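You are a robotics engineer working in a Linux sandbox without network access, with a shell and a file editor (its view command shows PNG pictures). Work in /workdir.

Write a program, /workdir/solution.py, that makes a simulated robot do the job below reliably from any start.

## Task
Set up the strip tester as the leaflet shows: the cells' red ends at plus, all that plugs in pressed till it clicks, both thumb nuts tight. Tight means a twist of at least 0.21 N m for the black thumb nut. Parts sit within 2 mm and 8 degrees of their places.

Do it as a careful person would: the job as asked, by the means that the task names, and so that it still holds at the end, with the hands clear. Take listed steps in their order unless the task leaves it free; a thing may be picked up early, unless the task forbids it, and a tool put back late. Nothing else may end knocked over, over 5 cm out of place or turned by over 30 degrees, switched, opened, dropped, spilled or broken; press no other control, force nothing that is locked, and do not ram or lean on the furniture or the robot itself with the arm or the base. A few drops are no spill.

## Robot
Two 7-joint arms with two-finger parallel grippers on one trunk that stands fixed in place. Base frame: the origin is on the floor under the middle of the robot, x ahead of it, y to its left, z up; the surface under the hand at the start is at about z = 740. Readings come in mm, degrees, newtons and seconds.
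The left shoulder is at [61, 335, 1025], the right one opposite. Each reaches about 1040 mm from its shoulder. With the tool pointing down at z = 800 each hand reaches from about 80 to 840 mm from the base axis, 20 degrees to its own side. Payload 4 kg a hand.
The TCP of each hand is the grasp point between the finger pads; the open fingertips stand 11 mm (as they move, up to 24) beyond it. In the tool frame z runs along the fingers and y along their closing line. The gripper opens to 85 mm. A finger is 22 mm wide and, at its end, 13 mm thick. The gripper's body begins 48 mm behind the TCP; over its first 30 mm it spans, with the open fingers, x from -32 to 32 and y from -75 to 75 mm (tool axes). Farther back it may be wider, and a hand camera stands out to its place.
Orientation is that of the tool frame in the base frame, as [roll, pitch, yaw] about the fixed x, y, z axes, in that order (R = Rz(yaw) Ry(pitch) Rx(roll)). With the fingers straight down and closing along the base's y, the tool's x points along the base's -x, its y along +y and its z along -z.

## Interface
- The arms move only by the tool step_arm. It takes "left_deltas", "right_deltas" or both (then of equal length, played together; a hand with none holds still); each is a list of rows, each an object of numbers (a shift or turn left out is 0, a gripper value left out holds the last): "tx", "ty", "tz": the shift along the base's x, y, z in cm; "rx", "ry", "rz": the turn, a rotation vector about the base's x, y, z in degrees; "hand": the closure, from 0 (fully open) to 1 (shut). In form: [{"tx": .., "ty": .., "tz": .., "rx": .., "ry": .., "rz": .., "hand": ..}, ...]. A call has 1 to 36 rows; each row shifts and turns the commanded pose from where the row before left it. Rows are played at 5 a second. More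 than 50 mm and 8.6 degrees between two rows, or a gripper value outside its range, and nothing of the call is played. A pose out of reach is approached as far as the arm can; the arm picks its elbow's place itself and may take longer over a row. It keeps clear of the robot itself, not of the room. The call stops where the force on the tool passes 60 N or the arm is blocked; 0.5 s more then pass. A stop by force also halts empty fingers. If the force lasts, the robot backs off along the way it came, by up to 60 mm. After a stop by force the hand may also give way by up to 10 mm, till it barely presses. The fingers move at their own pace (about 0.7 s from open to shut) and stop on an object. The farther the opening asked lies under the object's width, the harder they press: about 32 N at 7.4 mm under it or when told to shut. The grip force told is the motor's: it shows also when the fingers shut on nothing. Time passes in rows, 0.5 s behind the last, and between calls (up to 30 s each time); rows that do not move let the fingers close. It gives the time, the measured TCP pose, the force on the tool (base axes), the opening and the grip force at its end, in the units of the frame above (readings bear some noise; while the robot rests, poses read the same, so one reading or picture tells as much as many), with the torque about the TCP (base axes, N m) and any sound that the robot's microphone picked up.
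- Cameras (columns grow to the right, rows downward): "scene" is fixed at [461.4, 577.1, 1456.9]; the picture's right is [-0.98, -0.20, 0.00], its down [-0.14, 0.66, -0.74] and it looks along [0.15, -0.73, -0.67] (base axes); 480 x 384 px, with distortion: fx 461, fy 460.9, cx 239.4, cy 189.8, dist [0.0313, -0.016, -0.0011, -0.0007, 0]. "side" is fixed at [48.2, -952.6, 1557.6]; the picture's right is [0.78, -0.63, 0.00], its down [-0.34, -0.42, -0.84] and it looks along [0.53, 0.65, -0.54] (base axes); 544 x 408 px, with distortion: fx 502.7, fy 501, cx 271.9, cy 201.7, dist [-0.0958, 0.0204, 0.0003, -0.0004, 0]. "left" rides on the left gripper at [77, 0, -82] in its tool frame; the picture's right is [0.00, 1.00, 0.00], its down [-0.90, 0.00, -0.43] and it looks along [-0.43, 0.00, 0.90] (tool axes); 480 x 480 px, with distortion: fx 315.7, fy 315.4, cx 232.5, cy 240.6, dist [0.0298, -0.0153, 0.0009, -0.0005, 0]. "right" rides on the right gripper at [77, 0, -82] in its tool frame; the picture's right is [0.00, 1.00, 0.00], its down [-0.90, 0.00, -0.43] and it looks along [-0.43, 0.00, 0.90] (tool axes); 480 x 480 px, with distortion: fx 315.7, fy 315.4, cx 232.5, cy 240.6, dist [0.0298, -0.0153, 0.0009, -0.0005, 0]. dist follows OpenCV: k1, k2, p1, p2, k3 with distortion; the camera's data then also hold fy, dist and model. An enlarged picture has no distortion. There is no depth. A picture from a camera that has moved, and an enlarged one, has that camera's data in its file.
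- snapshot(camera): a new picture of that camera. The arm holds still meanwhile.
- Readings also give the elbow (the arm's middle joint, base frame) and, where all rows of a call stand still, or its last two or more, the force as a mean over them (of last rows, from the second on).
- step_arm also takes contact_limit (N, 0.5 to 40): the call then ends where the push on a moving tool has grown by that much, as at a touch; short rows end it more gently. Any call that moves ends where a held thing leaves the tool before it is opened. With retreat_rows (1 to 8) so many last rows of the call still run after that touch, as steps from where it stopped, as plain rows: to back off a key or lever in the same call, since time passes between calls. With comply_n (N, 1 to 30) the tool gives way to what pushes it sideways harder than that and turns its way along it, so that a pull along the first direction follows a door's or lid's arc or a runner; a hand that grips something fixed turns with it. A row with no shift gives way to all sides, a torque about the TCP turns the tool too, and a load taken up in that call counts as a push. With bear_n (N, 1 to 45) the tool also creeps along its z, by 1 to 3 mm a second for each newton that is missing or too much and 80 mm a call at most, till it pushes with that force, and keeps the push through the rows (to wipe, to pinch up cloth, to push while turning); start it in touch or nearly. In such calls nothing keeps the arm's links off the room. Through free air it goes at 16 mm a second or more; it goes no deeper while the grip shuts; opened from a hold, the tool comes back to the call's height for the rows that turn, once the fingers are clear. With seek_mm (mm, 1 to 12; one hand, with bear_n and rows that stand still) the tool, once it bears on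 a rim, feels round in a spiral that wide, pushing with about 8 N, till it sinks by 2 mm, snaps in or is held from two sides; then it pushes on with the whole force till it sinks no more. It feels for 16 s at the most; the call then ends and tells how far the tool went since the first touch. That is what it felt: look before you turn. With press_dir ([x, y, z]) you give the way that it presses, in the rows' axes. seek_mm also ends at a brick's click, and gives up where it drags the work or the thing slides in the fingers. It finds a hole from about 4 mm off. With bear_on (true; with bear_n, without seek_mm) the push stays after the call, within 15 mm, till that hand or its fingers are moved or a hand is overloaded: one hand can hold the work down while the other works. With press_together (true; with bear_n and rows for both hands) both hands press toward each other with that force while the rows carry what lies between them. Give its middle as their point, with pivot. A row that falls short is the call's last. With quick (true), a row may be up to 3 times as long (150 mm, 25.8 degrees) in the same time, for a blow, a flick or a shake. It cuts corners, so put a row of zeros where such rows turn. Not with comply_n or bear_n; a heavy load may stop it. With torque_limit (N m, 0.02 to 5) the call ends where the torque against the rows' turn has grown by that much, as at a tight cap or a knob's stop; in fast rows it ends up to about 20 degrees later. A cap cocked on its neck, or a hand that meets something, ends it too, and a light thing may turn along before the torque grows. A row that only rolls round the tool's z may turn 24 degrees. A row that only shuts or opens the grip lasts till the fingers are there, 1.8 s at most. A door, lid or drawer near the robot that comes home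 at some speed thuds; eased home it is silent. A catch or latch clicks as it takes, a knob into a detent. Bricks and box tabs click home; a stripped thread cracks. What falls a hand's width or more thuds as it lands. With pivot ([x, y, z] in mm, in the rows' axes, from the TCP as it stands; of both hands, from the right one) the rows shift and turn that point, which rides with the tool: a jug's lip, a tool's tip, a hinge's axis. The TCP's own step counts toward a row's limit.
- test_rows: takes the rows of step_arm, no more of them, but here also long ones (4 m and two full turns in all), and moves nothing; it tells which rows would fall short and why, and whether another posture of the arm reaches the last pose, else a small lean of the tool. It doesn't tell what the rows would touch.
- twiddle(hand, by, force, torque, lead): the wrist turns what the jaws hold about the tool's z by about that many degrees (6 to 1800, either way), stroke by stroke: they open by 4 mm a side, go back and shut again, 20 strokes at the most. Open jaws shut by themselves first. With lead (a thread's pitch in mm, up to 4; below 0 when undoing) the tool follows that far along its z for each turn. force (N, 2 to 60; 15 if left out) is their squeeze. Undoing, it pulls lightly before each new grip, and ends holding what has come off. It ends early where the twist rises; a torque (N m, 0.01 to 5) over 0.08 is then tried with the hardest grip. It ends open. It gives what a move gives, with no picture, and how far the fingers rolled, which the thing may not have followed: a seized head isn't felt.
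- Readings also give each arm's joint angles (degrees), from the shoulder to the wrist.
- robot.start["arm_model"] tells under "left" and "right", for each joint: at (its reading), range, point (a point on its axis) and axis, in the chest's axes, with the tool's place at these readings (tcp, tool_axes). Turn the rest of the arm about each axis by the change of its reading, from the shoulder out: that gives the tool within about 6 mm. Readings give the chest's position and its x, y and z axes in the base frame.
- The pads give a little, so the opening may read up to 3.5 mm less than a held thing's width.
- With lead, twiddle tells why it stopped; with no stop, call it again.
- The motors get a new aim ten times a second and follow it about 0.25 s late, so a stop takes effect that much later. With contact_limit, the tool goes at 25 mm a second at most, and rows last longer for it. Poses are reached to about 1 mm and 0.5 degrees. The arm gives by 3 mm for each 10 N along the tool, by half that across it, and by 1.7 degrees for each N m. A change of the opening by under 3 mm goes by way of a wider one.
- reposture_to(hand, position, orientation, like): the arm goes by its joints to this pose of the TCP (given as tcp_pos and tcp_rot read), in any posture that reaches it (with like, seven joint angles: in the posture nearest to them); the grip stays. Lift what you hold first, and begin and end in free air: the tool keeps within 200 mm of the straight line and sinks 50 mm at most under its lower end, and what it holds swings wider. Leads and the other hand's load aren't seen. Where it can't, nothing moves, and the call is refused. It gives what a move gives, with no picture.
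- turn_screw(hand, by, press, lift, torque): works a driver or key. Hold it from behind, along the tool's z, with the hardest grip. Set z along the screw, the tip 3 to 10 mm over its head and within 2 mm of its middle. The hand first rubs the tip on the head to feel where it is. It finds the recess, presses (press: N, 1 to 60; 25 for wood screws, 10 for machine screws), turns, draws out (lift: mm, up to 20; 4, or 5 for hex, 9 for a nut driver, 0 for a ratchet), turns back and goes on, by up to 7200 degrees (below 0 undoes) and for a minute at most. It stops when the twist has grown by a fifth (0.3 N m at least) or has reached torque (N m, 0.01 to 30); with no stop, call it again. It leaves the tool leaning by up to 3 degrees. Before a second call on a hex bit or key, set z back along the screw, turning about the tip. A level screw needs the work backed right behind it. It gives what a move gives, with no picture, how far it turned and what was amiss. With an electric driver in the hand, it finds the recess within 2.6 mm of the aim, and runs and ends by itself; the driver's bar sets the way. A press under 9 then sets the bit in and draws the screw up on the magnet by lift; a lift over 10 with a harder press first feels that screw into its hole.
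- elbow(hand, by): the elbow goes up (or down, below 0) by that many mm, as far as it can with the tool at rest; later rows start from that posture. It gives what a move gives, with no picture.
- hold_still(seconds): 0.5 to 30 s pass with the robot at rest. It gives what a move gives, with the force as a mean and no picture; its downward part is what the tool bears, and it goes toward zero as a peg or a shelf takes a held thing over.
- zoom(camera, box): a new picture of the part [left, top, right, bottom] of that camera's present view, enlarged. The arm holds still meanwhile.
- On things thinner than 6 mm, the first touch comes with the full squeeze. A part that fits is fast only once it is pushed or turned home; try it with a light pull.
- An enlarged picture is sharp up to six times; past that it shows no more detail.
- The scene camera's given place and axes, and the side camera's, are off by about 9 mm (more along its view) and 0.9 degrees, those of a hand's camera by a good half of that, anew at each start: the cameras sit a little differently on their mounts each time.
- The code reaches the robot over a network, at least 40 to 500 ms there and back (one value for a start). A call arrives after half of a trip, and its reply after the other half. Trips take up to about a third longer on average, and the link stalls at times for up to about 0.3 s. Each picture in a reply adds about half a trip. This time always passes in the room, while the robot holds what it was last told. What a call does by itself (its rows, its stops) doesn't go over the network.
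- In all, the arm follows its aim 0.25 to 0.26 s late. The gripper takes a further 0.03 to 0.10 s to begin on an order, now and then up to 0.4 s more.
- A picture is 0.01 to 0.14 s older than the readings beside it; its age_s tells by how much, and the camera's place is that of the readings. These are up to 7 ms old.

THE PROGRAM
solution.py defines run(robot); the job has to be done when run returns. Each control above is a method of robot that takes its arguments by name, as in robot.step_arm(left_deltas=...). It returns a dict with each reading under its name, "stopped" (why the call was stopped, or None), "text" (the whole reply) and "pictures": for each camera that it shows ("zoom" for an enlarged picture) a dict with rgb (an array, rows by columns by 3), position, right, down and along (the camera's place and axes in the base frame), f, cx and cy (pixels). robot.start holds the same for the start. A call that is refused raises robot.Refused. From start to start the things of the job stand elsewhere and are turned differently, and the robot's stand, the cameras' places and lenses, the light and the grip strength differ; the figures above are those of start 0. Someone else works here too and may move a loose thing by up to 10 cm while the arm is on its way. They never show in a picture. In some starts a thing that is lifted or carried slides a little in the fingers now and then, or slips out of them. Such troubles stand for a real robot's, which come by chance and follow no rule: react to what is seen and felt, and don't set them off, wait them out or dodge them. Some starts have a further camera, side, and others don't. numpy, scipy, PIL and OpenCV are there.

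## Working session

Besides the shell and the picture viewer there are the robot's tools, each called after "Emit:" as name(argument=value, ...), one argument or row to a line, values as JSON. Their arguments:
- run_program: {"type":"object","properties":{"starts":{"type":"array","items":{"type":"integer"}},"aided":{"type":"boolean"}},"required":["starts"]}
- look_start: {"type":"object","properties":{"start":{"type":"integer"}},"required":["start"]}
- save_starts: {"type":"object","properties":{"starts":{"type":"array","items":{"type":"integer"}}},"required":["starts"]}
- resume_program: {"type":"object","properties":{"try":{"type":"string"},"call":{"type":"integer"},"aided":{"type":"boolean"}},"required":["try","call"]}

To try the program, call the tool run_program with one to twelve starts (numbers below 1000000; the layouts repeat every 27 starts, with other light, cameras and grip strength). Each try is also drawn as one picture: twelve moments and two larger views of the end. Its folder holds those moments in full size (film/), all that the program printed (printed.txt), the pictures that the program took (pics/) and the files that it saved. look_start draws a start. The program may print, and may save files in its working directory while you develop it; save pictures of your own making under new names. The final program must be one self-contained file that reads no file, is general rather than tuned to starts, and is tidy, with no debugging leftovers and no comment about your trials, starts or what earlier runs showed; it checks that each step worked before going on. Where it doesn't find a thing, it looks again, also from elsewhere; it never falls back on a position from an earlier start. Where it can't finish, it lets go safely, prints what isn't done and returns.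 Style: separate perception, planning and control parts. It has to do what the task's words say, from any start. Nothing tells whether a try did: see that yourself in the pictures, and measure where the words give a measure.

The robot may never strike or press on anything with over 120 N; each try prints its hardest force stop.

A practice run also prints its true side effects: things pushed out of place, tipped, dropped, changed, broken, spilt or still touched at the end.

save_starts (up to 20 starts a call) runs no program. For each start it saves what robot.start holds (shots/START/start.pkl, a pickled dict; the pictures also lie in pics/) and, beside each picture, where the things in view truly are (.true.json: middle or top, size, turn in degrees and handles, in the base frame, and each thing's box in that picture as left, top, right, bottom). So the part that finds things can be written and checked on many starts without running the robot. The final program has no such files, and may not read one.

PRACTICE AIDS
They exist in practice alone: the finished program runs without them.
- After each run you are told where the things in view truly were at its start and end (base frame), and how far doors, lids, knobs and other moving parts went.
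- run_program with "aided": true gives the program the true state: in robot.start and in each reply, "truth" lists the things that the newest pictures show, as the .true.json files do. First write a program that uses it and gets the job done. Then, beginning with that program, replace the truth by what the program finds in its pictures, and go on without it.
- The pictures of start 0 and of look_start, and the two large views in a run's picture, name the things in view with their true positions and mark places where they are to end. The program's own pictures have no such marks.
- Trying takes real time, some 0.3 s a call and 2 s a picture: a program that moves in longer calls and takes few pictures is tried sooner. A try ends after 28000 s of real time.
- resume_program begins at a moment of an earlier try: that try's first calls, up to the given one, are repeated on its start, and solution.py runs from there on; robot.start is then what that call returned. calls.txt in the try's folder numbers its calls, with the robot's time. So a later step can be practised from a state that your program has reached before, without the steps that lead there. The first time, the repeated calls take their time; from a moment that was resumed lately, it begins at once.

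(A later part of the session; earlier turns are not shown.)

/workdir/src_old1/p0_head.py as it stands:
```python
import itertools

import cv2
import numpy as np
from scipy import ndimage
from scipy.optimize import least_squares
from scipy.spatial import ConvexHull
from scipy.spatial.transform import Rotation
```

```bash
cd /workdir; ls; wc -l src/*.py; cat src/p0_head.py src/p1_geometry.py
```

```text
build.py
cal
dev.py
exlib.py
lg.py
ll.sh
montage.py
pics
runs
shots
solution.py
src
src_old1
start0
t_ba.py
t_bench.py
t_c1.py
t_c2.py
t_cal.py
t_cal2.py
t_cal3.py
t_d1.py
t_d2.py
t_det.py
t_det2.py
t_dims.py
t_find.py
t_fit.py
t_fit2.py
t_grip.py
t_h2.py
t_hard.py
t_hb.py
t_joint.py
t_kin.py
t_m1.py
t_m2.py
t_m3.py
t_m4.py
t_m5.py
t_mos.py
t_or.py
t_plan.py
t_s1.py
t_st.py
tester.json
truths.py
v
v0.pkl
    9 src/p0_head.py
  209 src/p1_geometry.py
  180 src/p2_hand.py
  177 src/p3_kit.py
  196 src/p4_vision.py
  106 src/p5_tester.py
  213 src/p6_parts.py
   91 src/p7_bench.py
  246 src/p8_plan.py
   51 src/p9_rig.py
   40 src/x_e1.py
   89 src/x_lib.py
    1 src/x_model.py
   35 src/x_survey.py
 1643 total
import functools
import itertools

import cv2
import numpy as np
from scipy.spatial import ConvexHull, cKDTree
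from scipy.spatial.transform import Rotation


# ======================================================================================
# Geometry
# ======================================================================================

UP = np.array([0.0, 0.0, 1.0])


def unit(v):
    v = np.asarray(v, float)
    return v / np.maximum(np.linalg.norm(v, axis=-1, keepdims=True), 1e-12)


def turn(vector):
    """Rotation matrix of a rotation vector in degrees."""
    return cv2.Rodrigues(np.radians(np.asarray(vector, float)).reshape(3, 1))[0]


def turn_vector(matrix):
    """Rotation vector, in degrees, of a rotation matrix."""
    return Rotation.from_matrix(matrix).as_rotvec(degrees=True)


def about_z(degrees):
    return turn([0, 0, degrees])


def turn_between(a, b):
    """The shortest rotation that takes direction a to direction b."""
    axis = np.cross(a, b)
    angle = np.degrees(np.arctan2(np.linalg.norm(axis), np.dot(a, b)))
    if np.linalg.norm(axis) < 1e-9:
        axis = np.cross(a, np.eye(3)[np.argmin(np.abs(a))])
    return turn(unit(axis) * angle)


def angle_between(a, b):
    return np.degrees(np.arccos(np.clip((unit(a) * unit(b)).sum(-1), -1, 1)))


def wrap(degrees):
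    return (degrees + 180.0) % 360.0 - 180.0


class Pose:
    """A rigid placement, or an array of them: position p and rotation matrix R."""

    def __init__(self, p=(0, 0, 0), R=None):
        self.p = np.array(p, float)
        self.R = np.eye(3) if R is None else np.array(R, float)

    @staticmethod
    def stack(poses):
        return Pose([pose.p for pose in poses], [pose.R for pose in poses])

    def __getitem__(self, index):
        return Pose(self.p[index], self.R[index])

    def __matmul__(self, other):
        return Pose(self.p + (self.R @ other.p[..., None])[..., 0], self.R @ other.R)

    def inverse(self):
        back = np.swapaxes(self.R, -1, -2)
        return Pose(-(back @ self.p[..., None])[..., 0], back)

    def apply(self, points):
        turned = np.asarray(points, float) @ np.swapaxes(self.R, -1, -2)
        return turned + (self.p[:, None] if self.p.ndim > 1 and turned.ndim > 2 else self.p)

    def local(self, points):
        return (np.asarray(points, float) - self.p) @ self.R

    def shifted(self, by):
        return Pose(self.p + by, self.R)

    def raised(self, by):
        return Pose(self.p + by * UP, self.R)

    def nudged(self, step):
        """Shifted by step[:3] and turned about its own origin by step[3:], in outer axes."""
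        return Pose(self.p + step[:3], turn(step[3:6]) @ self.R)

    def swung(self, rotation, point):
        """Turned by a rotation matrix about a point."""
        return Pose(point + (rotation @ (self.p - point)[..., None])[..., 0], rotation @ self.R)

    def gap(self, other):
        """Distance and angle to another pose."""
        return np.linalg.norm(self.p - other.p), np.linalg.norm(turn_vector(self.R @ other.R.T))

    @property
    def heading(self):
        return np.degrees(np.arctan2(self.R[1, 0], self.R[0, 0]))

    @property
    def tilt(self):
        return angle_between(self.R[..., 2], UP)


class Solid:
    """A convex body, given by its corners."""

    def __init__(self, corners):
        self.corners = np.asarray(corners, float)
        hull = ConvexHull(self.corners)
        planes, face_of = np.unique(np.round(hull.equations, 4) + 0.0, axis=0, return_inverse=True)
        self.normals, self.offsets = planes[:, :3], planes[:, 3]
        self.edges = []
        for i, (triangle, around) in enumerate(zip(hull.simplices, hull.neighbors)):
            for k, j in enumerate(around):
                if i < j and self.normals[face_of[i]] @ self.normals[face_of[j]] < 0.9999:
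                    a, b = self.corners[np.delete(triangle, k)]
                    self.edges.append((a, b, self.normals[face_of[i]], self.normals[face_of[j]]))
        self.centre = (self.corners.min(0) + self.corners.max(0)) / 2
        self.radius = np.linalg.norm(self.corners - self.centre, axis=1).max()

    def distance(self, points):
        """Lower bound of the distance of points to the body; negative inside."""
        return (points @ self.normals.T + self.offsets).max(-1)

    def top(self, pose, x, y):
        """Height of the body's upper surface over the places x, y, when it has this pose; 0 beside it."""
        normals = self.normals @ pose.R.T
        room = pose.p @ normals.T - self.offsets - x[..., None] * normals[:, 0] - y[..., None] * normals[:, 1]
        rising = normals[:, 2] > 0
        heights = (room + 0.4 * np.hypot(*normals[:, :2].T)) / np.where(rising, normals[:, 2] + 1e-9, normals[:, 2] - 1e-9)
        top = heights[..., rising].min(-1)
        return np.where(top >= heights[..., ~rising].max(-1), top, 0.0)

    def hides(self, eye, points, grow=0.0):
        """Whether the lines of sight from eye to points pass through the body."""
        at_eye = self.normals @ eye + self.offsets - grow
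        slope = (points - eye) @ self.normals.T
        with np.errstate(divide="ignore", invalid="ignore"):
            crossing = -at_eye / slope
        enter = np.where(slope < 0, crossing, 0.0).max(1)
        leave = np.where(slope > 0, crossing, 1.0).min(1)
        return np.maximum(enter, 0.0) < np.minimum(leave, 1.0)


def box(x, y, z, at=(0, 0)):
    """A box over the ranges x, y, z; a single number is a width about zero."""
    spans = [(-s / 2, s / 2) if np.isscalar(s) else s for s in (x, y, z)]
    return Solid(np.array(list(itertools.product(*spans))) + [*at, 0])


def lathe(profile, at=(0, 0), sides=32):
    """A body of revolution about an upright axis, from (radius, height) pairs."""
    angles = np.arange(sides) * 2 * np.pi / sides
    return Solid([(at[0] + r * np.cos(a), at[1] + r * np.sin(a), z) for r, z in profile for a in angles])


def cylinder(radius, z, at=(0, 0), sides=32):
    return lathe([(radius, z[0]), (radius, z[1])], at, sides)


def circle(radius, z, at=(0, 0), facing=1.0, sides=24):
    """A round mark on a level face, as a list of edges."""
    angles = np.arange(sides + 1) * 2 * np.pi / sides
    reach = radius / np.cos(np.pi / sides)
    return outline([(at[0] + reach * np.cos(a), at[1] + reach * np.sin(a), z) for a in angles], facing)


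def oblong(x, y, z, at):
    """A rectangular mark on a level face, as a list of edges."""
    return outline([(at[0] + a * x / 2, at[1] + b * y / 2, z) for a, b in ((-1, -1), (1, -1), (1, 1), (-1, 1), (-1, -1))])


def outline(points, facing=1.0):
    """A line drawn on a level face, as a list of edges."""
    points = np.asarray(points, float)
    return [(a, b, facing * UP, facing * UP) for a, b in zip(points[:-1], points[1:])]


class Shape:
    """Solids and surface marks, with sample points along all of their edges."""

    def __init__(self, solids, marks=(), spacing=1.5, creases=True):
        self.solids = list(solids)
        self.corners = np.vstack([s.corners for s in self.solids])
        self.centre = (self.corners.min(0) + self.corners.max(0)) / 2
        self.radius = np.linalg.norm(self.corners - self.centre, axis=1).max()
        rows = []
        for owner, edges in [*enumerate(s.edges for s in self.solids), (-1, marks)]:
            for a, b, one, other in edges:
                count = max(1, int(round(np.linalg.norm(b - a) / spacing)))
                inner = owner < 0 or (creases and one @ other < 0.8)
                for t in (np.arange(count) + 0.5) / count:
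                    rows.append([*(a + t * (b - a)), *unit(b - a), *one, *other, inner, owner])
        rows = np.array(rows)
        for k, solid in enumerate(self.solids):
            lifted = rows[:, :3] + 0.05 * UP
            rows = rows[(rows[:, 13] == k) | (rows[:, 13] < 0) | (solid.distance(lifted) > 0.01)]
        self.points, self.tangents, self.one, self.other = (rows[:, k:k + 3] for k in (0, 3, 6, 9))
        self.inner, self.owner = rows[:, 12] > 0, rows[:, 13].astype(int)

    def distance(self, points):
        return np.min([s.distance(points) for s in self.solids], axis=0)

    def hides(self, eye, points, grow=0.0):
        return np.any([s.hides(eye, points, grow) for s in self.solids], axis=0)

    def visible_edges(self, eye):
        """Indices of the edge samples that an eye sees, and which of them lie on the outline."""
        sight = unit(eye - self.points)
        one, other = (self.one * sight).sum(1), (self.other * sight).sum(1)
        rim = one * other < 0
        seen = np.flatnonzero(rim | (self.inner & (np.minimum(one, other) > 0.15)))
        seen = seen[~self.hides(eye, self.points[seen], -0.1)]
        return seen, rim[seen]
```

```bash
cd /workdir; cat src/p2_hand.py src/p3_kit.py
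```

```text
# ======================================================================================
# The robot's hand and arms
# ======================================================================================

TOOL_DOWN = np.diag([-1.0, 1.0, -1.0])
CAMERA_MOUNT = Pose([77.0, 0.0, -81.5], about_z(90) @ turn([-25.44, 0, 0]))
PICTURE_SIZE = 480
FULL_OPENING = 85.0
PAD_HALF_WIDTH = 11.0


def fingertip(opening):
    """How far the fingertips stand beyond the TCP at this opening."""
    return np.sqrt(57.1 ** 2 - (opening / 2 - 4.9) ** 2) - 32.5


# Boxes in the tool frame, as ranges of x, y and z, that enclose the gripper's body, the wrist and the camera.
HAND_BOXES = [((-32, 32), (-40, 40), (-80, -49)), ((-38, 38), (-44, 44), (-150, -80)), ((-46, 46), (-46, 46), (-350, -135)),
              ((62, 100), (-15, 15), (-135, -78)), ((-54, 78), (-47, 47), (-168, -135)), ((-54, 62), (-40, 40), (-135, -82))]


def finger_boxes(opening, held=None):
    """Boxes that enclose the fingers. With held, they cover all positions between that width and the opening."""
    inner, outer = (opening if held is None else held) / 2, opening / 2
    tip, back, knuckle = fingertip(2 * inner), fingertip(opening), outer + 33
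    finger = [((-11, 11), (inner, outer + 7.5), (back - 38, tip)),
              ((-8, 8), (inner, outer + 13), (back - 38, tip - 3)),
              ((-14, 14), (inner, outer + 18), (back - 58, tip - 35)),
              ((-11, 11), (inner, knuckle), (back - 62, tip - 41)),
              ((-20, 20), (inner, outer + 16), (-90, tip - 41)),
              ((-14, 14), (30, (2 * knuckle + 70) / 3), (-70, tip - 52)),
              ((-14, 14), (30, (knuckle + 140) / 3), (-80, tip - 66)),
              ((-14, 14), (30, 70), (-100, tip - 80))]
    return finger + [(x, (-y[1], -y[0]), z) for x, y, z in finger]


@functools.lru_cache(maxsize=None)
def hand_points(opening, held=None):
    """Points on the hand's surface in the tool frame, and how much room each needs round it to cover the gaps."""
    boxes = np.array(HAND_BOXES + finger_boxes(opening, held), float)
    centres, halves = boxes.mean(2), np.ptp(boxes, axis=2) / 2
    points, pads = [], []
    for centre, half in zip(centres, halves):
        spacing = 3.7 if centre[2] + half[2] > 0 else 12.0 if centre[2] > -110 else 20.0
        grid = np.array(list(itertools.product(*[np.linspace(-1, 1, int(2 * h / spacing) + 2) for h in half])))
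        skin = centre + half * grid[np.abs(grid).max(1) == 1]
        skin = skin[~(np.abs(skin[:, None] - centres) < halves - 0.1).all(2).any(1)]
        points.append(skin)
        pads.append(np.full(len(skin), 0.0 if spacing < 4 else spacing / 2))
    return np.vstack(points), np.concatenate(pads)


def tool_axes(yaw, lean=(0.0, 0.0)):
    """Tool orientation from a yaw and from the degrees that the fingers lean toward +x and +y."""
    return turn([lean[1], -lean[0], 0]) @ about_z(yaw) @ TOOL_DOWN


def yaw_and_lean(R):
    lean = unit(R[:2, 2]) * angle_between(R[:, 2], -UP)
    return Pose(R=turn([lean[1], -lean[0], 0]).T @ R @ TOOL_DOWN).heading, lean


def in_rows(path, stride=46.0, swing=8.2):
    """The poses after the first, with more put between them where one row would be too long."""
    poses = []
    for a, b in zip(path, path[1:]):
        step = np.r_[b.p - a.p, turn_vector(b.R @ a.R.T)]
        count = int(max(np.linalg.norm(step[:3]) / stride, np.linalg.norm(step[3:]) / swing)) + 1
        poses += [a.nudged(step * k / count) for k in range(1, count + 1)]
    return poses


class Arm:
    """What one arm can reach, and its latest readings."""

    LONGEST, SHORTEST = 727.0, 275.0

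    def __init__(self, name, start):
        self.name = name
        self.side = 1.0 if name == "left" else -1.0
        model = start["arm_model"][name]
        joints = np.array(model["point"])
        self.shoulder = joints[1] + start["chest position"]
        self.upper = np.linalg.norm(joints[3] - joints[1])
        self.fore = np.linalg.norm(joints[5] - joints[3])
        self.hand = np.linalg.norm(model["tcp"] - joints[5])
        self.camera_offset = np.zeros(3)
        self.camera = CAMERA_MOUNT
        lens = start["pictures"][name]
        self.focal, self.principal = lens["f"], np.array([lens["cx"], lens["cy"]])
        self.read(start)
        self.aim = self.pose

    def read(self, reply):
        def value(key):
            return np.array(reply[f"{self.name}_{key}"], float)

        self.pose = Pose(value("tcp_pos"), Rotation.from_euler("xyz", value("tcp_rot"), degrees=True).as_matrix())
        self.opening = float(value("gripper_width"))
        self.squeeze = float(value("grip_force"))
        self.force, self.torque = value("contact_force"), value("wrist_torque")
        self.joints, self.elbow = value("joint angles"), value("elbow")

    def settle(self, aim):
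        """Update where the tool is told to be, from the last row's pose if the rows ran to their end."""
        give = 0.15 * (self.force + self.pose.R[:, 2] * (self.force @ self.pose.R[:, 2]))
        felt = self.pose.shifted(-give * (np.linalg.norm(self.force) > 3))
        if aim is None or np.linalg.norm(aim.p - felt.p) > 3 or np.linalg.norm(turn_vector(aim.R @ felt.R.T)) > 1.5:
            self.aim = felt
        else:
            self.aim = aim.nudged(0.4 * np.r_[felt.p - aim.p, turn_vector(felt.R @ aim.R.T)])

    @property
    def swivel(self):
        """Degrees that the elbow stands turned away from its highest place."""
        along = unit(self.wrist(self.pose))
        elbow = self.elbow - self.shoulder
        return angle_between(elbow - (elbow @ along) * along, UP - along[2] * along)

    def wrist(self, pose):
        """The wrist's place, seen from the shoulder."""
        return pose.p - self.hand * pose.R[..., 2] - self.shoulder

    def posture(self, pose):
        """Shoulder-to-wrist distance, wrist bend and wrist roll at tool poses, with the elbow up."""
        line = self.wrist(pose)
        stretch = np.linalg.norm(line, axis=-1, keepdims=True)
        along = line / stretch
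        cosine = np.clip((self.fore ** 2 + stretch ** 2 - self.upper ** 2) / (2 * self.fore * stretch), -1, 1)
        forearm = along * cosine - unit(UP - along[..., 2:] * along) * np.sqrt(1 - cosine ** 2)
        x, y, z = np.einsum("...i,...ij->j...", forearm, pose.R)
        return stretch[..., 0], np.degrees(np.arccos(np.clip(z, -1, 1))), -self.side * np.degrees(np.arctan2(y, x))

    def strain(self, pose):
        """How awkward tool poses are for this arm: 0 is easy, infinity is out of reach."""
        stretch, bend, roll = self.posture(pose)
        across = -self.side * (self.wrist(pose) + self.shoulder)[..., 1]
        possible = ((self.SHORTEST < stretch) & (stretch < self.LONGEST) & (7 < bend) & (bend < 110)
                    & (np.abs(roll) < 165) & (across < 260))
        excess = [(stretch - 700) / 22, (340 - stretch) / 50, (30 - bend) / 10, (bend - 100) / 10,
                  (np.abs(roll) - 125) / 30, (across - 80) / 100]
        return np.where(possible, np.sum(np.maximum(excess, 0) ** 2, axis=0), np.inf)

    def eased(self, pose, pivot):
        """Tool poses, tipped about a point as far as is needed to bring them within reach, and by how much."""
        tipped = 0.0
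        for _ in range(2):
            line = pose.p - self.shoulder
            far = np.linalg.norm(line, axis=-1)
            cosine = (far ** 2 + self.hand ** 2 - (self.LONGEST - 3) ** 2) / (2 * far * self.hand)
            angle = np.maximum(angle_between(pose.R[..., 2], line) - np.degrees(np.arccos(np.clip(cosine, -1, 1))), 0)
            axis = unit(np.cross(pose.R[..., 2], line))
            pose = pose.swung(Rotation.from_rotvec(axis * angle[..., None], degrees=True).as_matrix(), pivot)
            tipped = tipped + angle
        return pose, tipped

    def drawn_in(self, pose):
        """The pose, moved level toward the shoulder as far as is needed to reach it."""
        line = self.wrist(pose)
        room = np.sqrt(max((self.LONGEST + 2) ** 2 - line[2] ** 2, 0.0))
        return pose.shifted(-unit(line * [1, 1, 0]) * max(np.linalg.norm(line[:2]) - room, 0.0))

    def glide(self, start, goal, roll):
        """Poses from start to goal, turning the way round that the wrist's range allows.

        roll is the wrist's roll at the start. Also gives the roll at the goal.
        """
        (yaw0, lean0), (yaw1, lean1) = yaw_and_lean(start.R), yaw_and_lean(goal.R)

        def between(swing, shares):
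            return [Pose(start.p + t * (goal.p - start.p), tool_axes(yaw0 + t * swing, lean0 + t * (lean1 - lean0)))
                    for t in shares]

        swing = wrap(yaw1 - yaw0)
        rolls = self.posture(Pose.stack(between(swing, np.linspace(0, 1, 9))))[2]
        end = roll + wrap(rolls[0] - roll) + wrap(np.diff(rolls)).sum()
        swing -= self.side * 360 * round((rolls[-1] - end) / 360)
        turning = abs(swing) + np.linalg.norm(lean1 - lean0)
        count = int(max(np.linalg.norm(goal.p - start.p) / 42, turning / 8)) + 1
        return between(swing, np.arange(1, count + 1) / count), rolls[-1]
# ======================================================================================
# The kit: shapes of the tester and of its parts, and where the leaflet puts them
# ======================================================================================

TABLE = 740.0
DECK = TABLE + 34.0

# Places on the tester: x from its front to its back, y to the left, from the middle of the deck.
RAIL_X, ROW_X = 34.0, -44.0
SOCKETS = {"fuse": (ROW_X, -14), "relay": (ROW_X, -47), "green lamp": (ROW_X, -83), "red lamp": (ROW_X, -117)}
SLOTS = np.arange(-2.5, 3) * 21
POSTS = (-104, 104)
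CELL_BAYS = (39.5, 105.5)
THREAD_PITCH = 1.25

HALF_TURNS = [(0, 0, 0), (0, 0, 180)]
ROUND = [(0, 0, angle) for angle in range(0, 360, 15)]


class Tint:
    """A range of colours: two colour differences and brightness, all relative to the tester's deck.

    printed is the share of the surface that is covered with fine print.
    """

    def __init__(self, red_green, yellow_blue, brightness, printed=0.0):
        self.printed = printed
        self.low, self.high = np.array([red_green, yellow_blue, brightness], np.float32).T

    def likeness(self, colours):
        r, g, b = np.moveaxis(colours, -1, 0)
        light = (r + g + b) / 3
        features = ((r - g) / (light + 0.1), ((r + g) / 2 - b) / (light + 0.1), light)
        off = sum(np.maximum(np.maximum(low - f, f - high), 0) ** 2
                  for f, low, high in zip(features, self.low, self.high))
        return np.exp(-off / 0.1 ** 2)


class Pinch:
    """Two opposite faces that the fingers can hold: the axis between them and the box that they bound."""

    def __init__(self, axis, solid, slides=(-4, 0, 4)):
        self.axis, self.slides = axis, slides
        self.low, self.high = solid.corners.min(0), solid.corners.max(0)


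class Kind:
    """A sort of part or fixture.

    tints pairs colour ranges with points inside it. turns are the rotations that leave it alike.
    tumbles are the ways that it may lie after a fall, perches those in which it may rest on a holder.
    lead is how far it travels in its guide on the tester, and clicks whether it snaps home there.
    """

    def __init__(self, name, shape, tints=(), turns=HALF_TURNS, pinches=(), tumbles=(), perches=(),
                 lead=0.0, clicks=False):
        self.name, self.shape, self.pinches, self.lead, self.clicks = name, shape, pinches, lead, clicks
        self.tints = [(tint, np.array(points, float)) for tint, points in tints]
        self.turns = Pose.stack([Pose(R=turn(vector)) for vector in turns])
        self.core = np.vstack([solid.centre + share * (solid.corners[::len(solid.corners) // 8] - solid.centre)
                               for solid in shape.solids[:3] for share in (0.15, 0.5, 0.85)])
        self.upright = self.resting((0, 0, 0))
        self.tumbles = [self.resting(vector) for vector in tumbles]
        self.perches = [self.resting(vector, lift) for vector, lift in perches]

    def resting(self, vector, lift=0.0):
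        """The pose, turned so, in which its lowest point is lift over the table and its middle over the origin."""
        R = turn(vector)
        return Pose([*-(R @ self.shape.centre)[:2], TABLE + lift - (self.shape.corners @ R[2]).min()], R)


def both_signs(*values):
    return list(itertools.product(*[(-value, value) for value in values]))


def lattice(x, y, z):
    return list(itertools.product(x, y, z))


def plug_in(name, body, plug, tint, pins=()):
    """A box on a plug."""
    x, y, _ = body.corners.max(0) - 3.5
    return Kind(name, Shape([body, plug, *pins]), [(tint, lattice((-x, 0, x), (-y, y), [body.centre[2]]))],
                pinches=[Pinch(0, body), Pinch(1, body)], tumbles=[(90, 0, 0), (0, 90, 0), (180, 0, 0)],
                lead=7, clicks=True)


def lamp(name, tint):
    """A dome on a plug."""
    body = lathe([(9.7, 7), (9.7, 18), (8.8, 22), (6.2, 25.3), (2, 27)], sides=24)
    return Kind(name, Shape([body, cylinder(7, (0, 7), sides=16)], creases=False),
                [(tint, lattice((-4, 4), (-4, 4), (12, 19)))], ROUND, [Pinch(1, box(0.1, 19.4, (7, 19)), (-6, 0, 6))],
                [(90, 0, 0)], lead=7, clicks=True)


def wheel(name, radius, bore, height, tint, points, lead):
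    """A cylinder with a bore, alike from both ends."""
    marks = circle(bore, height / 2) + circle(bore, -height / 2, facing=-1)
    flips = [turn_vector(turn(vector) @ turn([180, 0, 0])) for vector in ROUND]
    return Kind(name, Shape([cylinder(radius, (-height / 2, height / 2))], marks), [(tint, points)], ROUND + flips,
                [Pinch(1, box(0.1, 2 * radius, height), (-8, 0, 8))], [(90, 0, 0)], lead=lead)


WHITE = Tint((-0.08, 0.08), (-0.08, 0.12), (0.7, 2))

BLOCK = plug_in("probe block", box(30, 18, (7, 20)), box(21, 12, (0, 7)), Tint((0.25, 0.8), (0.15, 0.65), (0.2, 0.75)),
                [cylinder(1.25, (20, 25), at, 6) for at in both_signs(5.5, 4.5)])
RELAY = plug_in("relay", box(28, 20, (7, 38.5)), box(20, 14, (0, 7)), Tint((-0.7, -0.2), (-1.3, -0.5), (0.2, 0.8)))
FUSE = plug_in("fuse", box(24, 12, (7, 27)), box(17, 7, (0, 7)), Tint((0.05, 0.5), (0.55, 1.5), (0.3, 1.1)))
GREEN_LAMP = lamp("green lamp", Tint((-1.5, -0.55), (0, 0.6), (0.2, 0.8)))
RED_LAMP = lamp("red lamp", Tint((0.8, 2.2), (0.3, 1.2), (0.2, 0.8)))
NUT = wheel("thumb nut", 13.8, 4.2, 15, Tint((-0.15, 0.15), (-0.15, 0.15), (0, 0.42)),
            lattice((-6, 6), (-6, 6), [0]), lead=8.5)
SLEEVE = wheel("spacer sleeve", 8.6, 5, 33, Tint((-0.3, 0.1), (-0.35, 0.15), (0.2, 1.5)),
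               lattice((-4.5, 4.5), (-4.5, 4.5), [15]), lead=57)
STOP = Kind("end stop",
            Shape([box((-5, 14), 48, (0, 32)), *[box((-14, -5), y, (0, 32)) for y in ((-24, -17.5), (17.5, 24))]],
                  [edge for y in (-12, 12) for edge in circle(3.7, 32, (4.5, y)) + circle(3.7, 0, (4.5, y), -1)]),
            [(WHITE, lattice((0, 9), (-20, -4, 4, 20), [30]))], [(0, 0, 0)],
            [Pinch(1, box(28, 48, (0, 32))), Pinch(0, box((-5, 14), 12, (0, 32)), [0])],
            [(0, 90, 0), (0, -90, 0), (90, 0, 0), (-90, 0, 0), (180, 0, 0)], lead=9)
STRIP = Kind("sample strip",
             Shape([box(125, 34, (3.8, 5.4)), box(124, 28, (0, 3.8))],
                   [edge for x in SLOTS for edge in oblong(5.4, 6, 5.4, (x + 1, -3.9)) + oblong(3.2, 8, 5.4, (x - 8.3, -3.4))]
                   + [edge for x in SLOTS[1:] - 10.5 for edge in outline([(x, -15, 5.4), (x, 15, 5.4)])]),
             [(Tint((-0.12, 0.03), (-0.2, 0.03), (0.55, 1.3), 0.2), lattice(SLOTS, (3, 9), [5.4])),
              (Tint((-0.2, 0.2), (-0.2, 0.2), (0, 0.55)), lattice(SLOTS + 1, [-3.9], [5.4]))], [(0, 0, 0)],
             [Pinch(1, box(124, 34, (0, 5.6)), range(-50, 51, 10))],
             perches=[((0, 0, 0), 12), ((0, 0, 0), 5), ((0, 9, 0), 0), ((0, -9, 0), 0), ((18, 0, 0), 0), ((-18, 0, 0), 0)],
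             lead=6)
PLATE = Kind("press plate", Shape([box(238, 48, (0, 8))], [edge for x in POSTS for edge in circle(5, 8, (x, 0))]),
             [(Tint((-0.3, 0), (-0.3, 0.03), (0.5, 1.4)), lattice((-90, -45, 0, 45, 90), (-15, 15), [4]))],
             pinches=[Pinch(1, box(238, 48, (0, 8)), range(-60, 61, 15))],
             perches=[((0, 0, 0), 12), ((0, 4, 0), 0), ((26, 0, 0), 0)], lead=24)
CELL = Kind("cell", Shape([Solid(cylinder(7, (-25, 25), sides=24).corners[:, ::-1])]),
            [(Tint((-1.2, -0.35), (-0.6, -0.1), (0.2, 0.9)), lattice((-20, -10, 0, 7), (-2, 2), [0])),
             (Tint((0.6, 2.2), (0.2, 1.2), (0.2, 0.9)), lattice((17, 21), (-2, 2), [0]))],
            [(angle, 0, 0) for angle in range(0, 360, 15)], [Pinch(1, box(50, 14, 0.1), (-8, 0, 8))],
            perches=[((0, 0, 0), 4)], lead=11, clicks=True)

HOLDERS = [
    Kind("cell holder",
         Shape([box(90, 68, (0, 4)), *[box(4, 6, (4, 12), at[:2]) for at in lattice((-34.5, -15.5, 15.5, 34.5), (-20, 20), [0])]],
               creases=False), [(WHITE, lattice((-40, 0, 40), (-30, 30), [4]))]),
    Kind("strip holder", Shape([box(40, 144, (0, 4)), box(12, 124, (4, 12))], creases=False),
         [(WHITE, lattice((-15, 15), (-68, 68), [4]))]),
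    Kind("plate holder", Shape([box(32, 180, (0, 4)), *[box(30, 10, (4, 12), (0, y)) for y in (-60, 60)]], creases=False),
         [(Tint((-0.25, 0.08), (-0.25, 0.12), (0.6, 2)), lattice([0], (-75, -30, 30, 75), [4]))])]

TESTER_MARKS = Shape([box(148, 276, (-34, 0)), box(30.7, 125.8, (0, 8), (RAIL_X, 0)),
                      box(24.4, 14.5, (0, 8), SOCKETS["fuse"]), box(28.5, 22.5, (0, 8), SOCKETS["relay"]),
                      cylinder(11.9, (0, 8), SOCKETS["green lamp"]), cylinder(11.9, (0, 8), SOCKETS["red lamp"]),
                      *[box(21.8, 2.5, (0, 15.5), (ROW_X, y - 29.1)) for y in CELL_BAYS]], creases=False)
TESTER = Kind("tester", Shape([*TESTER_MARKS.solids,
                               *[box(24, 22, (-34, -28), (0, y)) for y in (-149, 149)],
                               *[cylinder(4, (0, 57), (RAIL_X, y), 12) for y in POSTS],
                               *[cylinder(3, (0, 9), (RAIL_X + x, y), 8) for x, y in both_signs(12, 74.5)],
                               *[box(22, 60, (0, 3), (ROW_X, y)) for y in CELL_BAYS],
                               *[box(22, 2.5, (0, 15.5), (ROW_X, y + 28)) for y in CELL_BAYS],
                               *[box(4, 6, (0, 14), (ROW_X + x, bay + y)) for bay in CELL_BAYS for x, y in both_signs(8.5, 19)]],
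                              spacing=6, creases=False))


def place(x, y, z, heading=0):
    return Pose([x, y, z], about_z(heading))


# The leaflet's steps in their order; each lists kinds and their places on the tester.
LEAFLET = [[(BLOCK, place(RAIL_X, y, 1)) for y in SLOTS],
           [(STOP, place(RAIL_X, 70 * side, 0, 90 * side)) for side in (-1, 1)],
           [(STRIP, place(RAIL_X, 0, 26, -90))],
           [(SLEEVE, place(RAIL_X, y, 16.5)) for y in POSTS],
           [(PLATE, place(RAIL_X, 0, 33, 90))],
           [(NUT, place(RAIL_X, y, 56)) for y in POSTS],
           [(CELL, place(ROW_X, y, 10, -90)) for y in CELL_BAYS],
           [(kind, place(*SOCKETS[kind.name], 1)) for kind in (FUSE, RELAY)],
           [(kind, place(*SOCKETS[kind.name], 1)) for kind in (GREEN_LAMP, RED_LAMP)]]
```

```bash
cd /workdir; cat src/p4_vision.py src/p5_tester.py
```

```text
# ======================================================================================
# Perception: pictures and the fitting of shapes to them
# ======================================================================================

class View:
    """One picture, with the camera that took it. arm is the arm that carries the camera."""

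    def __init__(self, picture, arm=None):
        self.rgb = picture["rgb"]
        axes = np.array([picture["right"], picture["down"], picture["along"]], float).T
        self.told = Pose(picture["position"], Rotation.from_matrix(axes).as_matrix())
        self.focal = np.array([picture["f"], picture.get("fy", picture["f"])], float)
        self.centre = np.array([picture["cx"], picture["cy"]], float)
        self.radial = picture.get("dist", (0.0, 0.0))[:2]
        self.size = np.array(self.rgb.shape[1::-1])
        self.arm = arm
        self.told_tool = self.told @ CAMERA_MOUNT.inverse()
        self.reading = arm.pose if arm else None
        self.opening = arm.opening if arm else None
        self.cache = {}

    @property
    def tool(self):
        return self.told_tool.shifted(-self.arm.camera_offset)

    @property
    def pose(self):
        return self.tool @ self.arm.camera if self.arm else self.told

    def project(self, points):
        q = self.pose.local(points)
        flat = q[..., :2] / np.maximum(q[..., 2:], 1e-3)
        square = np.minimum((flat ** 2).sum(-1, keepdims=True), 1.5)
        return flat * (1 + self.radial[0] * square + self.radial[1] * square ** 2) * self.focal + self.centre

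    def ray(self, pixels):
        flat = (np.asarray(pixels, float) - self.centre) / self.focal
        return np.concatenate([flat, np.ones_like(flat[..., :1])], -1) @ self.pose.R.T

    def on_level(self, pixels, z):
        ray = self.ray(pixels)
        return self.pose.p + ray * (z - self.pose.p[2]) / np.minimum(ray[..., 2:], -1e-6)

    def scale(self, points):
        """Pixels per millimetre at these points."""
        return self.focal[0] / np.maximum(self.pose.local(points)[..., 2], 1.0)

    def sample(self, image, pixels, interpolation=cv2.INTER_LINEAR):
        grid = np.clip(pixels, -9, 9999).astype(np.float32)
        if grid.ndim == 2:
            return cv2.remap(image, grid[None], None, interpolation)[0] if len(grid) else image[0, :0]
        return cv2.remap(image, grid, None, interpolation)

    def remember(self, key, make):
        if key not in self.cache:
            self.cache[key] = make()
        return self.cache[key]

    @property
    def clear(self):
        """Mask of the pixels that the camera's own fingers leave free."""
        def make():
            mask = np.ones(self.rgb.shape[:2], np.uint8)
            for spans in finger_boxes(self.opening) if self.arm else ():
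                corners = list(itertools.product(*[(max(low - 0.4, -75), high + 0.4) for low, high in spans]))
                pixels = np.clip(self.project(self.tool.apply(corners)), -3e4, 3e4)
                cv2.fillConvexPoly(mask, cv2.convexHull(pixels.astype(np.int32)), 0)
            mask[:2] = mask[-2:] = mask[:, :2] = mask[:, -2:] = 0
            return mask
        return self.remember("clear", make)

    def shows(self, points):
        return self.sample(self.clear, self.project(points), cv2.INTER_NEAREST) > 0

    @property
    def colours(self):
        """The picture, with the colour of the tester's deck as (1, 1, 1)."""
        return self.remember("colours", lambda: self.rgb / self.arm.white)

    @property
    def channels(self):
        """Brightness and two colour differences, lightly smoothed."""
        def make():
            r, g, b = np.moveaxis(self.rgb.astype(np.float32), 2, 0)
            return cv2.GaussianBlur(np.dstack([(r + g + b) / 3, r - g, (r + g) / 2 - b]), (0, 0), 0.8)
        return self.remember("channels", make)


class Edges:
    """The edges of a shape that should show in a view, and the picture's edges found beside them."""

    def __init__(self, view, shape, pose, blockers=(), outline_only=False):
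        self.view = view
        eye = view.pose.p
        index, rim = shape.visible_edges(pose.local(eye))
        if outline_only:
            index, rim = index[rim], rim[rim]
        points = pose.apply(shape.points[index])
        keep = view.shows(points)
        for other, place in blockers:
            sight = unit(pose.apply(shape.centre) - eye)
            offset = place.apply(other.centre) - eye
            if np.linalg.norm(np.cross(offset, sight)) < other.radius + shape.radius:
                keep &= ~other.hides(place.local(eye), place.local(points), -0.2)
        index, points = index[keep], points[keep]
        self.rim, self.local = rim[keep], shape.points[index]
        self.pixels, self.scale = view.project(points), view.scale(points)
        self.along = unit(view.project(points + 0.1 * shape.tangents[index] @ pose.R.T) - self.pixels)
        across = self.along[:, ::-1] * [-1, 1]
        outward = view.project(points + 0.1 * (shape.one + shape.other)[index] @ pose.R.T) - self.pixels
        self.across = across * np.where((across * outward).sum(1) < 0, -1, 1)[:, None]
        self.offset = np.zeros(len(index))
        self.found = np.zeros(len(index), bool)

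    def search(self, reach, likeness=None):
        """Find the picture's edge within reach (mm) of each sample.

        With likeness, an image that is high on the thing, only its falling edges count.
        """
        if not len(self.local):
            return self
        width = max(reach * self.scale.mean(), 1.2)
        stride = max(width / 14, 1.0)
        steps = np.arange(-int(width / stride) - 3, int(width / stride) + 4) * stride
        line = self.pixels[:, None] + self.across[:, None] * steps[:, None]
        image = self.view.channels if likeness is None else likeness
        profile = np.mean([self.view.sample(image, line + k * self.along[:, None]) for k in (-1.5, 0, 1.5)], 0)
        change = profile[:, 2:] - profile[:, :-2]
        if likeness is None:
            strength = np.linalg.norm(change, axis=2) / (profile[..., 0].mean(1, keepdims=True) + 40)
            least = 0.025
        else:
            strength, least = -change, 0.08
        free = self.view.sample(self.view.clear, line, cv2.INTER_NEAREST)
        strength = strength * free[:, 2:] * free[:, :-2]
        middle, places = strength[:, 1:-1], steps[2:-2]
        peaks = (middle >= strength[:, 2:]) & (middle > strength[:, :-2]) & (middle > least)
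        merit = peaks * np.sqrt(np.maximum(middle, 0)) * np.exp(-0.5 * (places / (0.7 * width)) ** 2)
        best, rows = merit.argmax(1), np.arange(len(merit))
        before, at, after = (strength[rows, best + k] for k in range(3))
        fraction = 0.5 * (before - after) / np.minimum(before - 2 * at + after, -1e-9)
        self.offset = places[best] + stride * np.clip(fraction, -0.5, 0.5)
        self.found = merit.max(1) > 0
        return self

    def planes(self):
        """The found samples, and normals (camera axes) of the planes of sight through their edges."""
        across = self.across[self.found]
        hit = self.pixels[self.found] + across * self.offset[self.found, None]
        depth = -(across * (hit - self.view.centre)).sum(1)
        return self.local[self.found], unit(np.c_[across * self.view.focal, depth])

    def matched(self, tolerance):
        return self.found & (np.abs(self.offset) < np.maximum(tolerance * self.scale, 0.9))


def fit_pose(shape, pose, views, spread, reaches, axes=np.eye(3), blockers=(), likeness=None):
    """Move a shape until its edges lie on those of the pictures.

    spread holds how far the pose may be off: three shifts (mm) and three turns (degrees) along axes.
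    """
    spread = np.asarray(spread, float) + 1e-4
    basis = np.kron(np.eye(2), axes)
    moved = np.zeros(6)
    for reach in reaches:
        points, normals, eyes = [np.zeros((0, 3))], [np.zeros((0, 3))], [np.zeros((0, 3))]
        for view in views:
            edges = Edges(view, shape, pose, blockers, likeness is not None)
            local, normal = edges.search(reach, likeness and likeness(view)).planes()
            points.append(local)
            normals.append(normal @ view.pose.R.T)
            eyes.append(np.tile(view.pose.p, (len(local), 1)))
        points, normals, eyes = map(np.vstack, (points, normals, eyes))
        if len(points) < 8:
            break
        for _ in range(4):
            world = pose.apply(points)
            error = ((world - eyes) * normals).sum(1)
            slope = np.c_[normals, np.radians(np.cross(world - pose.p, normals))] @ basis
            weight = 1 / (1 + (error / (0.35 * reach)) ** 2) ** 2 / (0.3 + 0.4 * reach) ** 2
            step = -np.linalg.solve(slope.T @ (slope * weight[:, None]) + np.diag(spread ** -2),
                                    slope.T @ (weight * error) + moved * spread ** -2)
            moved += step
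            pose = pose.nudged(basis @ step)
    return pose


def edge_support(shape, pose, views, blockers=(), tolerance=0.5):
    """Share of a shape's edges that the pictures bear out, and the number of samples tested."""
    hits = count = 0.0
    for view in views:
        edges = Edges(view, shape, pose, blockers).search(2 * tolerance)
        weight = np.where(edges.rim, 1.0, 0.6)
        hits += weight[edges.matched(tolerance)].sum()
        count += weight.sum()
    return hits / max(count, 1.0), count
def level_grid(xs, ys, z):
    x, y = np.meshgrid(xs, ys, indexing="ij")
    return np.dstack([x, y, np.full_like(x, z)])


def socket_tint(view, name, points):
    """How much the picture has the colour of a socket at these points, from 0 to 1."""
    r, g, b = np.moveaxis(view.sample(view.rgb, view.project(points)).astype(np.float32), -1, 0)
    tint = {"red lamp": 5 * (r - np.maximum(g, b)), "green lamp": 8 * (g - np.maximum(r, b)),
            "relay": 8 * (b - np.maximum(r, g)), "fuse": 6 * (np.minimum(r, g) - b)}[name]
    return np.clip(tint / (r + g + b + 30), 0, 1)


def spot_socket(view, name, near):
    """The middle of a socket that the view shows whole near a point, or None."""
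    span = np.arange(-32.0, 33.0)
    grid = level_grid(near[0] + span, near[1] + span, near[2])
    tint = socket_tint(view, name, grid)
    blob = cv2.GaussianBlur(tint, (0, 0), 9)[14:-14, 14:-14]
    peak = grid[14:-14, 14:-14][np.unravel_index(blob.argmax(), blob.shape)]
    around = np.linalg.norm(grid - peak, axis=2) < 20
    mask = (around & (tint > 0.6)).astype(np.uint8)
    if mask.sum() < 100 or not view.shows(grid[around]).all():
        return None
    return grid[tuple(np.round(cv2.minAreaRect(np.argwhere(mask))[0]).astype(int))]


def spot_tester(view, around, reach, cell, headings):
    """Best match of the tester's row of coloured sockets within reach of a place: (score, pose)."""
    margin = int(135 / cell)
    span = np.arange(-int(reach / cell) - margin, int(reach / cell) + margin + 1) * cell
    xs, ys = around[0] + span, around[1] + span
    grid = level_grid(xs, ys, DECK + 6)
    disc = cv2.getStructuringElement(cv2.MORPH_ELLIPSE, (2 * int(12.5 / cell) + 1,) * 2).astype(np.float32)
    tints = {name: cv2.filter2D(socket_tint(view, name, grid), -1, disc / disc.sum()).clip(0) for name in SOCKETS}
    best = (0.0, None)
    for heading in headings:
        score = 1.0
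        for name, tint in tints.items():
            dx, dy, _ = about_z(heading) @ [*SOCKETS[name], 0] / cell
            score = score * cv2.warpAffine(tint, np.array([[1, 0, -dy], [0, 1, -dx]]), tint.shape[::-1])
        score = score[margin:-margin, margin:-margin] ** 0.25
        i, j = np.unravel_index(score.argmax(), score.shape)
        if score[i, j] > best[0]:
            best = (score[i, j], Pose([xs[i + margin], ys[j + margin], DECK], about_z(heading)))
    return best


def rough_tester(views):
    """The tester's pose to a few centimetres, or None."""
    spots = sorted((spot_tester(v, (620, 0), 380, 3, range(-40, 41, 5)) for v in views), key=lambda s: -s[0])
    spots = [pose for score, pose in spots if score > 0.45]
    if not spots:
        return None
    spots = max(([q for q in spots if np.linalg.norm(q.p - p.p) < 60] for p in spots), key=len)
    return Pose(np.median([p.p for p in spots], 0), about_z(np.median([p.heading for p in spots])))


def calibrate(views, guess):
    """Find how the hand cameras sit on their mounts, and the tester's pose, from views of the tester.

    Gives that pose, or None where the tester's edges do not fit the pictures.
    """
    arms = list(dict.fromkeys(v.arm for v in views))
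    for arm in arms:
        arm.camera = CAMERA_MOUNT
        arm.camera_offset = np.median([v.told_tool.p - v.reading.p for v in views if v.arm is arm], 0)
    spread = np.r_[np.tile([4, 4, 7, 0.5, 0.5, 0.5], len(arms)), 50, 50, 10]
    moved, tester = np.zeros(len(spread)), guess

    def adjust(sightings, noise):
        nonlocal moved, tester
        for round_ in range(6):
            slopes, errors = [], []
            for view, points, normals in sightings:
                world, outward = tester.apply(points), normals @ view.pose.R.T
                seen, first = view.pose.local(world), 6 * arms.index(view.arm)
                slope = np.zeros((len(points), len(spread)))
                slope[:, first:first + 6] = -np.c_[normals, np.radians(np.cross(seen, normals))]
                slope[:, -3:] = np.c_[outward[:, :2], np.radians(np.cross(world - tester.p, outward)[:, 2])]
                slopes.append(slope)
                errors.append((seen * normals).sum(1))
            slope, error = np.vstack(slopes), np.concatenate(errors)
            weight = 1 / (1 + (error / max(noise, 1.5 * np.median(np.abs(error)))) ** 2) ** 2 / noise ** 2
            step = -np.linalg.solve(slope.T @ (slope * weight[:, None]) + np.diag(spread ** -2),
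                                    slope.T @ (weight * error) + moved * spread ** -2)
            moved, tester = moved + step, tester.nudged([*step[-3:-1], 0, 0, 0, step[-1]])
            for arm, own in zip(arms, moved[:-3].reshape(-1, 6)):
                arm.camera = CAMERA_MOUNT @ Pose(own[:3], turn(own[3:]))

    sightings = []
    for view, name in itertools.product(views, SOCKETS):
        socket = np.array([[*SOCKETS[name], 4]])
        spot = spot_socket(view, name, guess.apply(socket[0]))
        if spot is not None:
            sightings += [(view, socket, unit(np.cross(view.pose.local([spot]), axis))) for axis in np.eye(3)[:2]]
    if any(sum(view.arm is arm for view, _, _ in sightings) < 10 for arm in arms):
        return None
    adjust(sightings, 1.2)
    for reach in (4, 3, 2, 1.5, 1, 1):
        adjust([(v, *Edges(v, TESTER_MARKS, tester).search(reach).planes()) for v in views], 0.35 * reach)
    for view in views:
        view.cache.pop("clear", None)
    support = [edge_support(TESTER_MARKS, tester, [v for v in views if v.arm is arm])[0] for arm in arms]
    calibrate.support = support; calibrate.n=len(sightings)
    return tester if min(support) > 0.3 else None
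```

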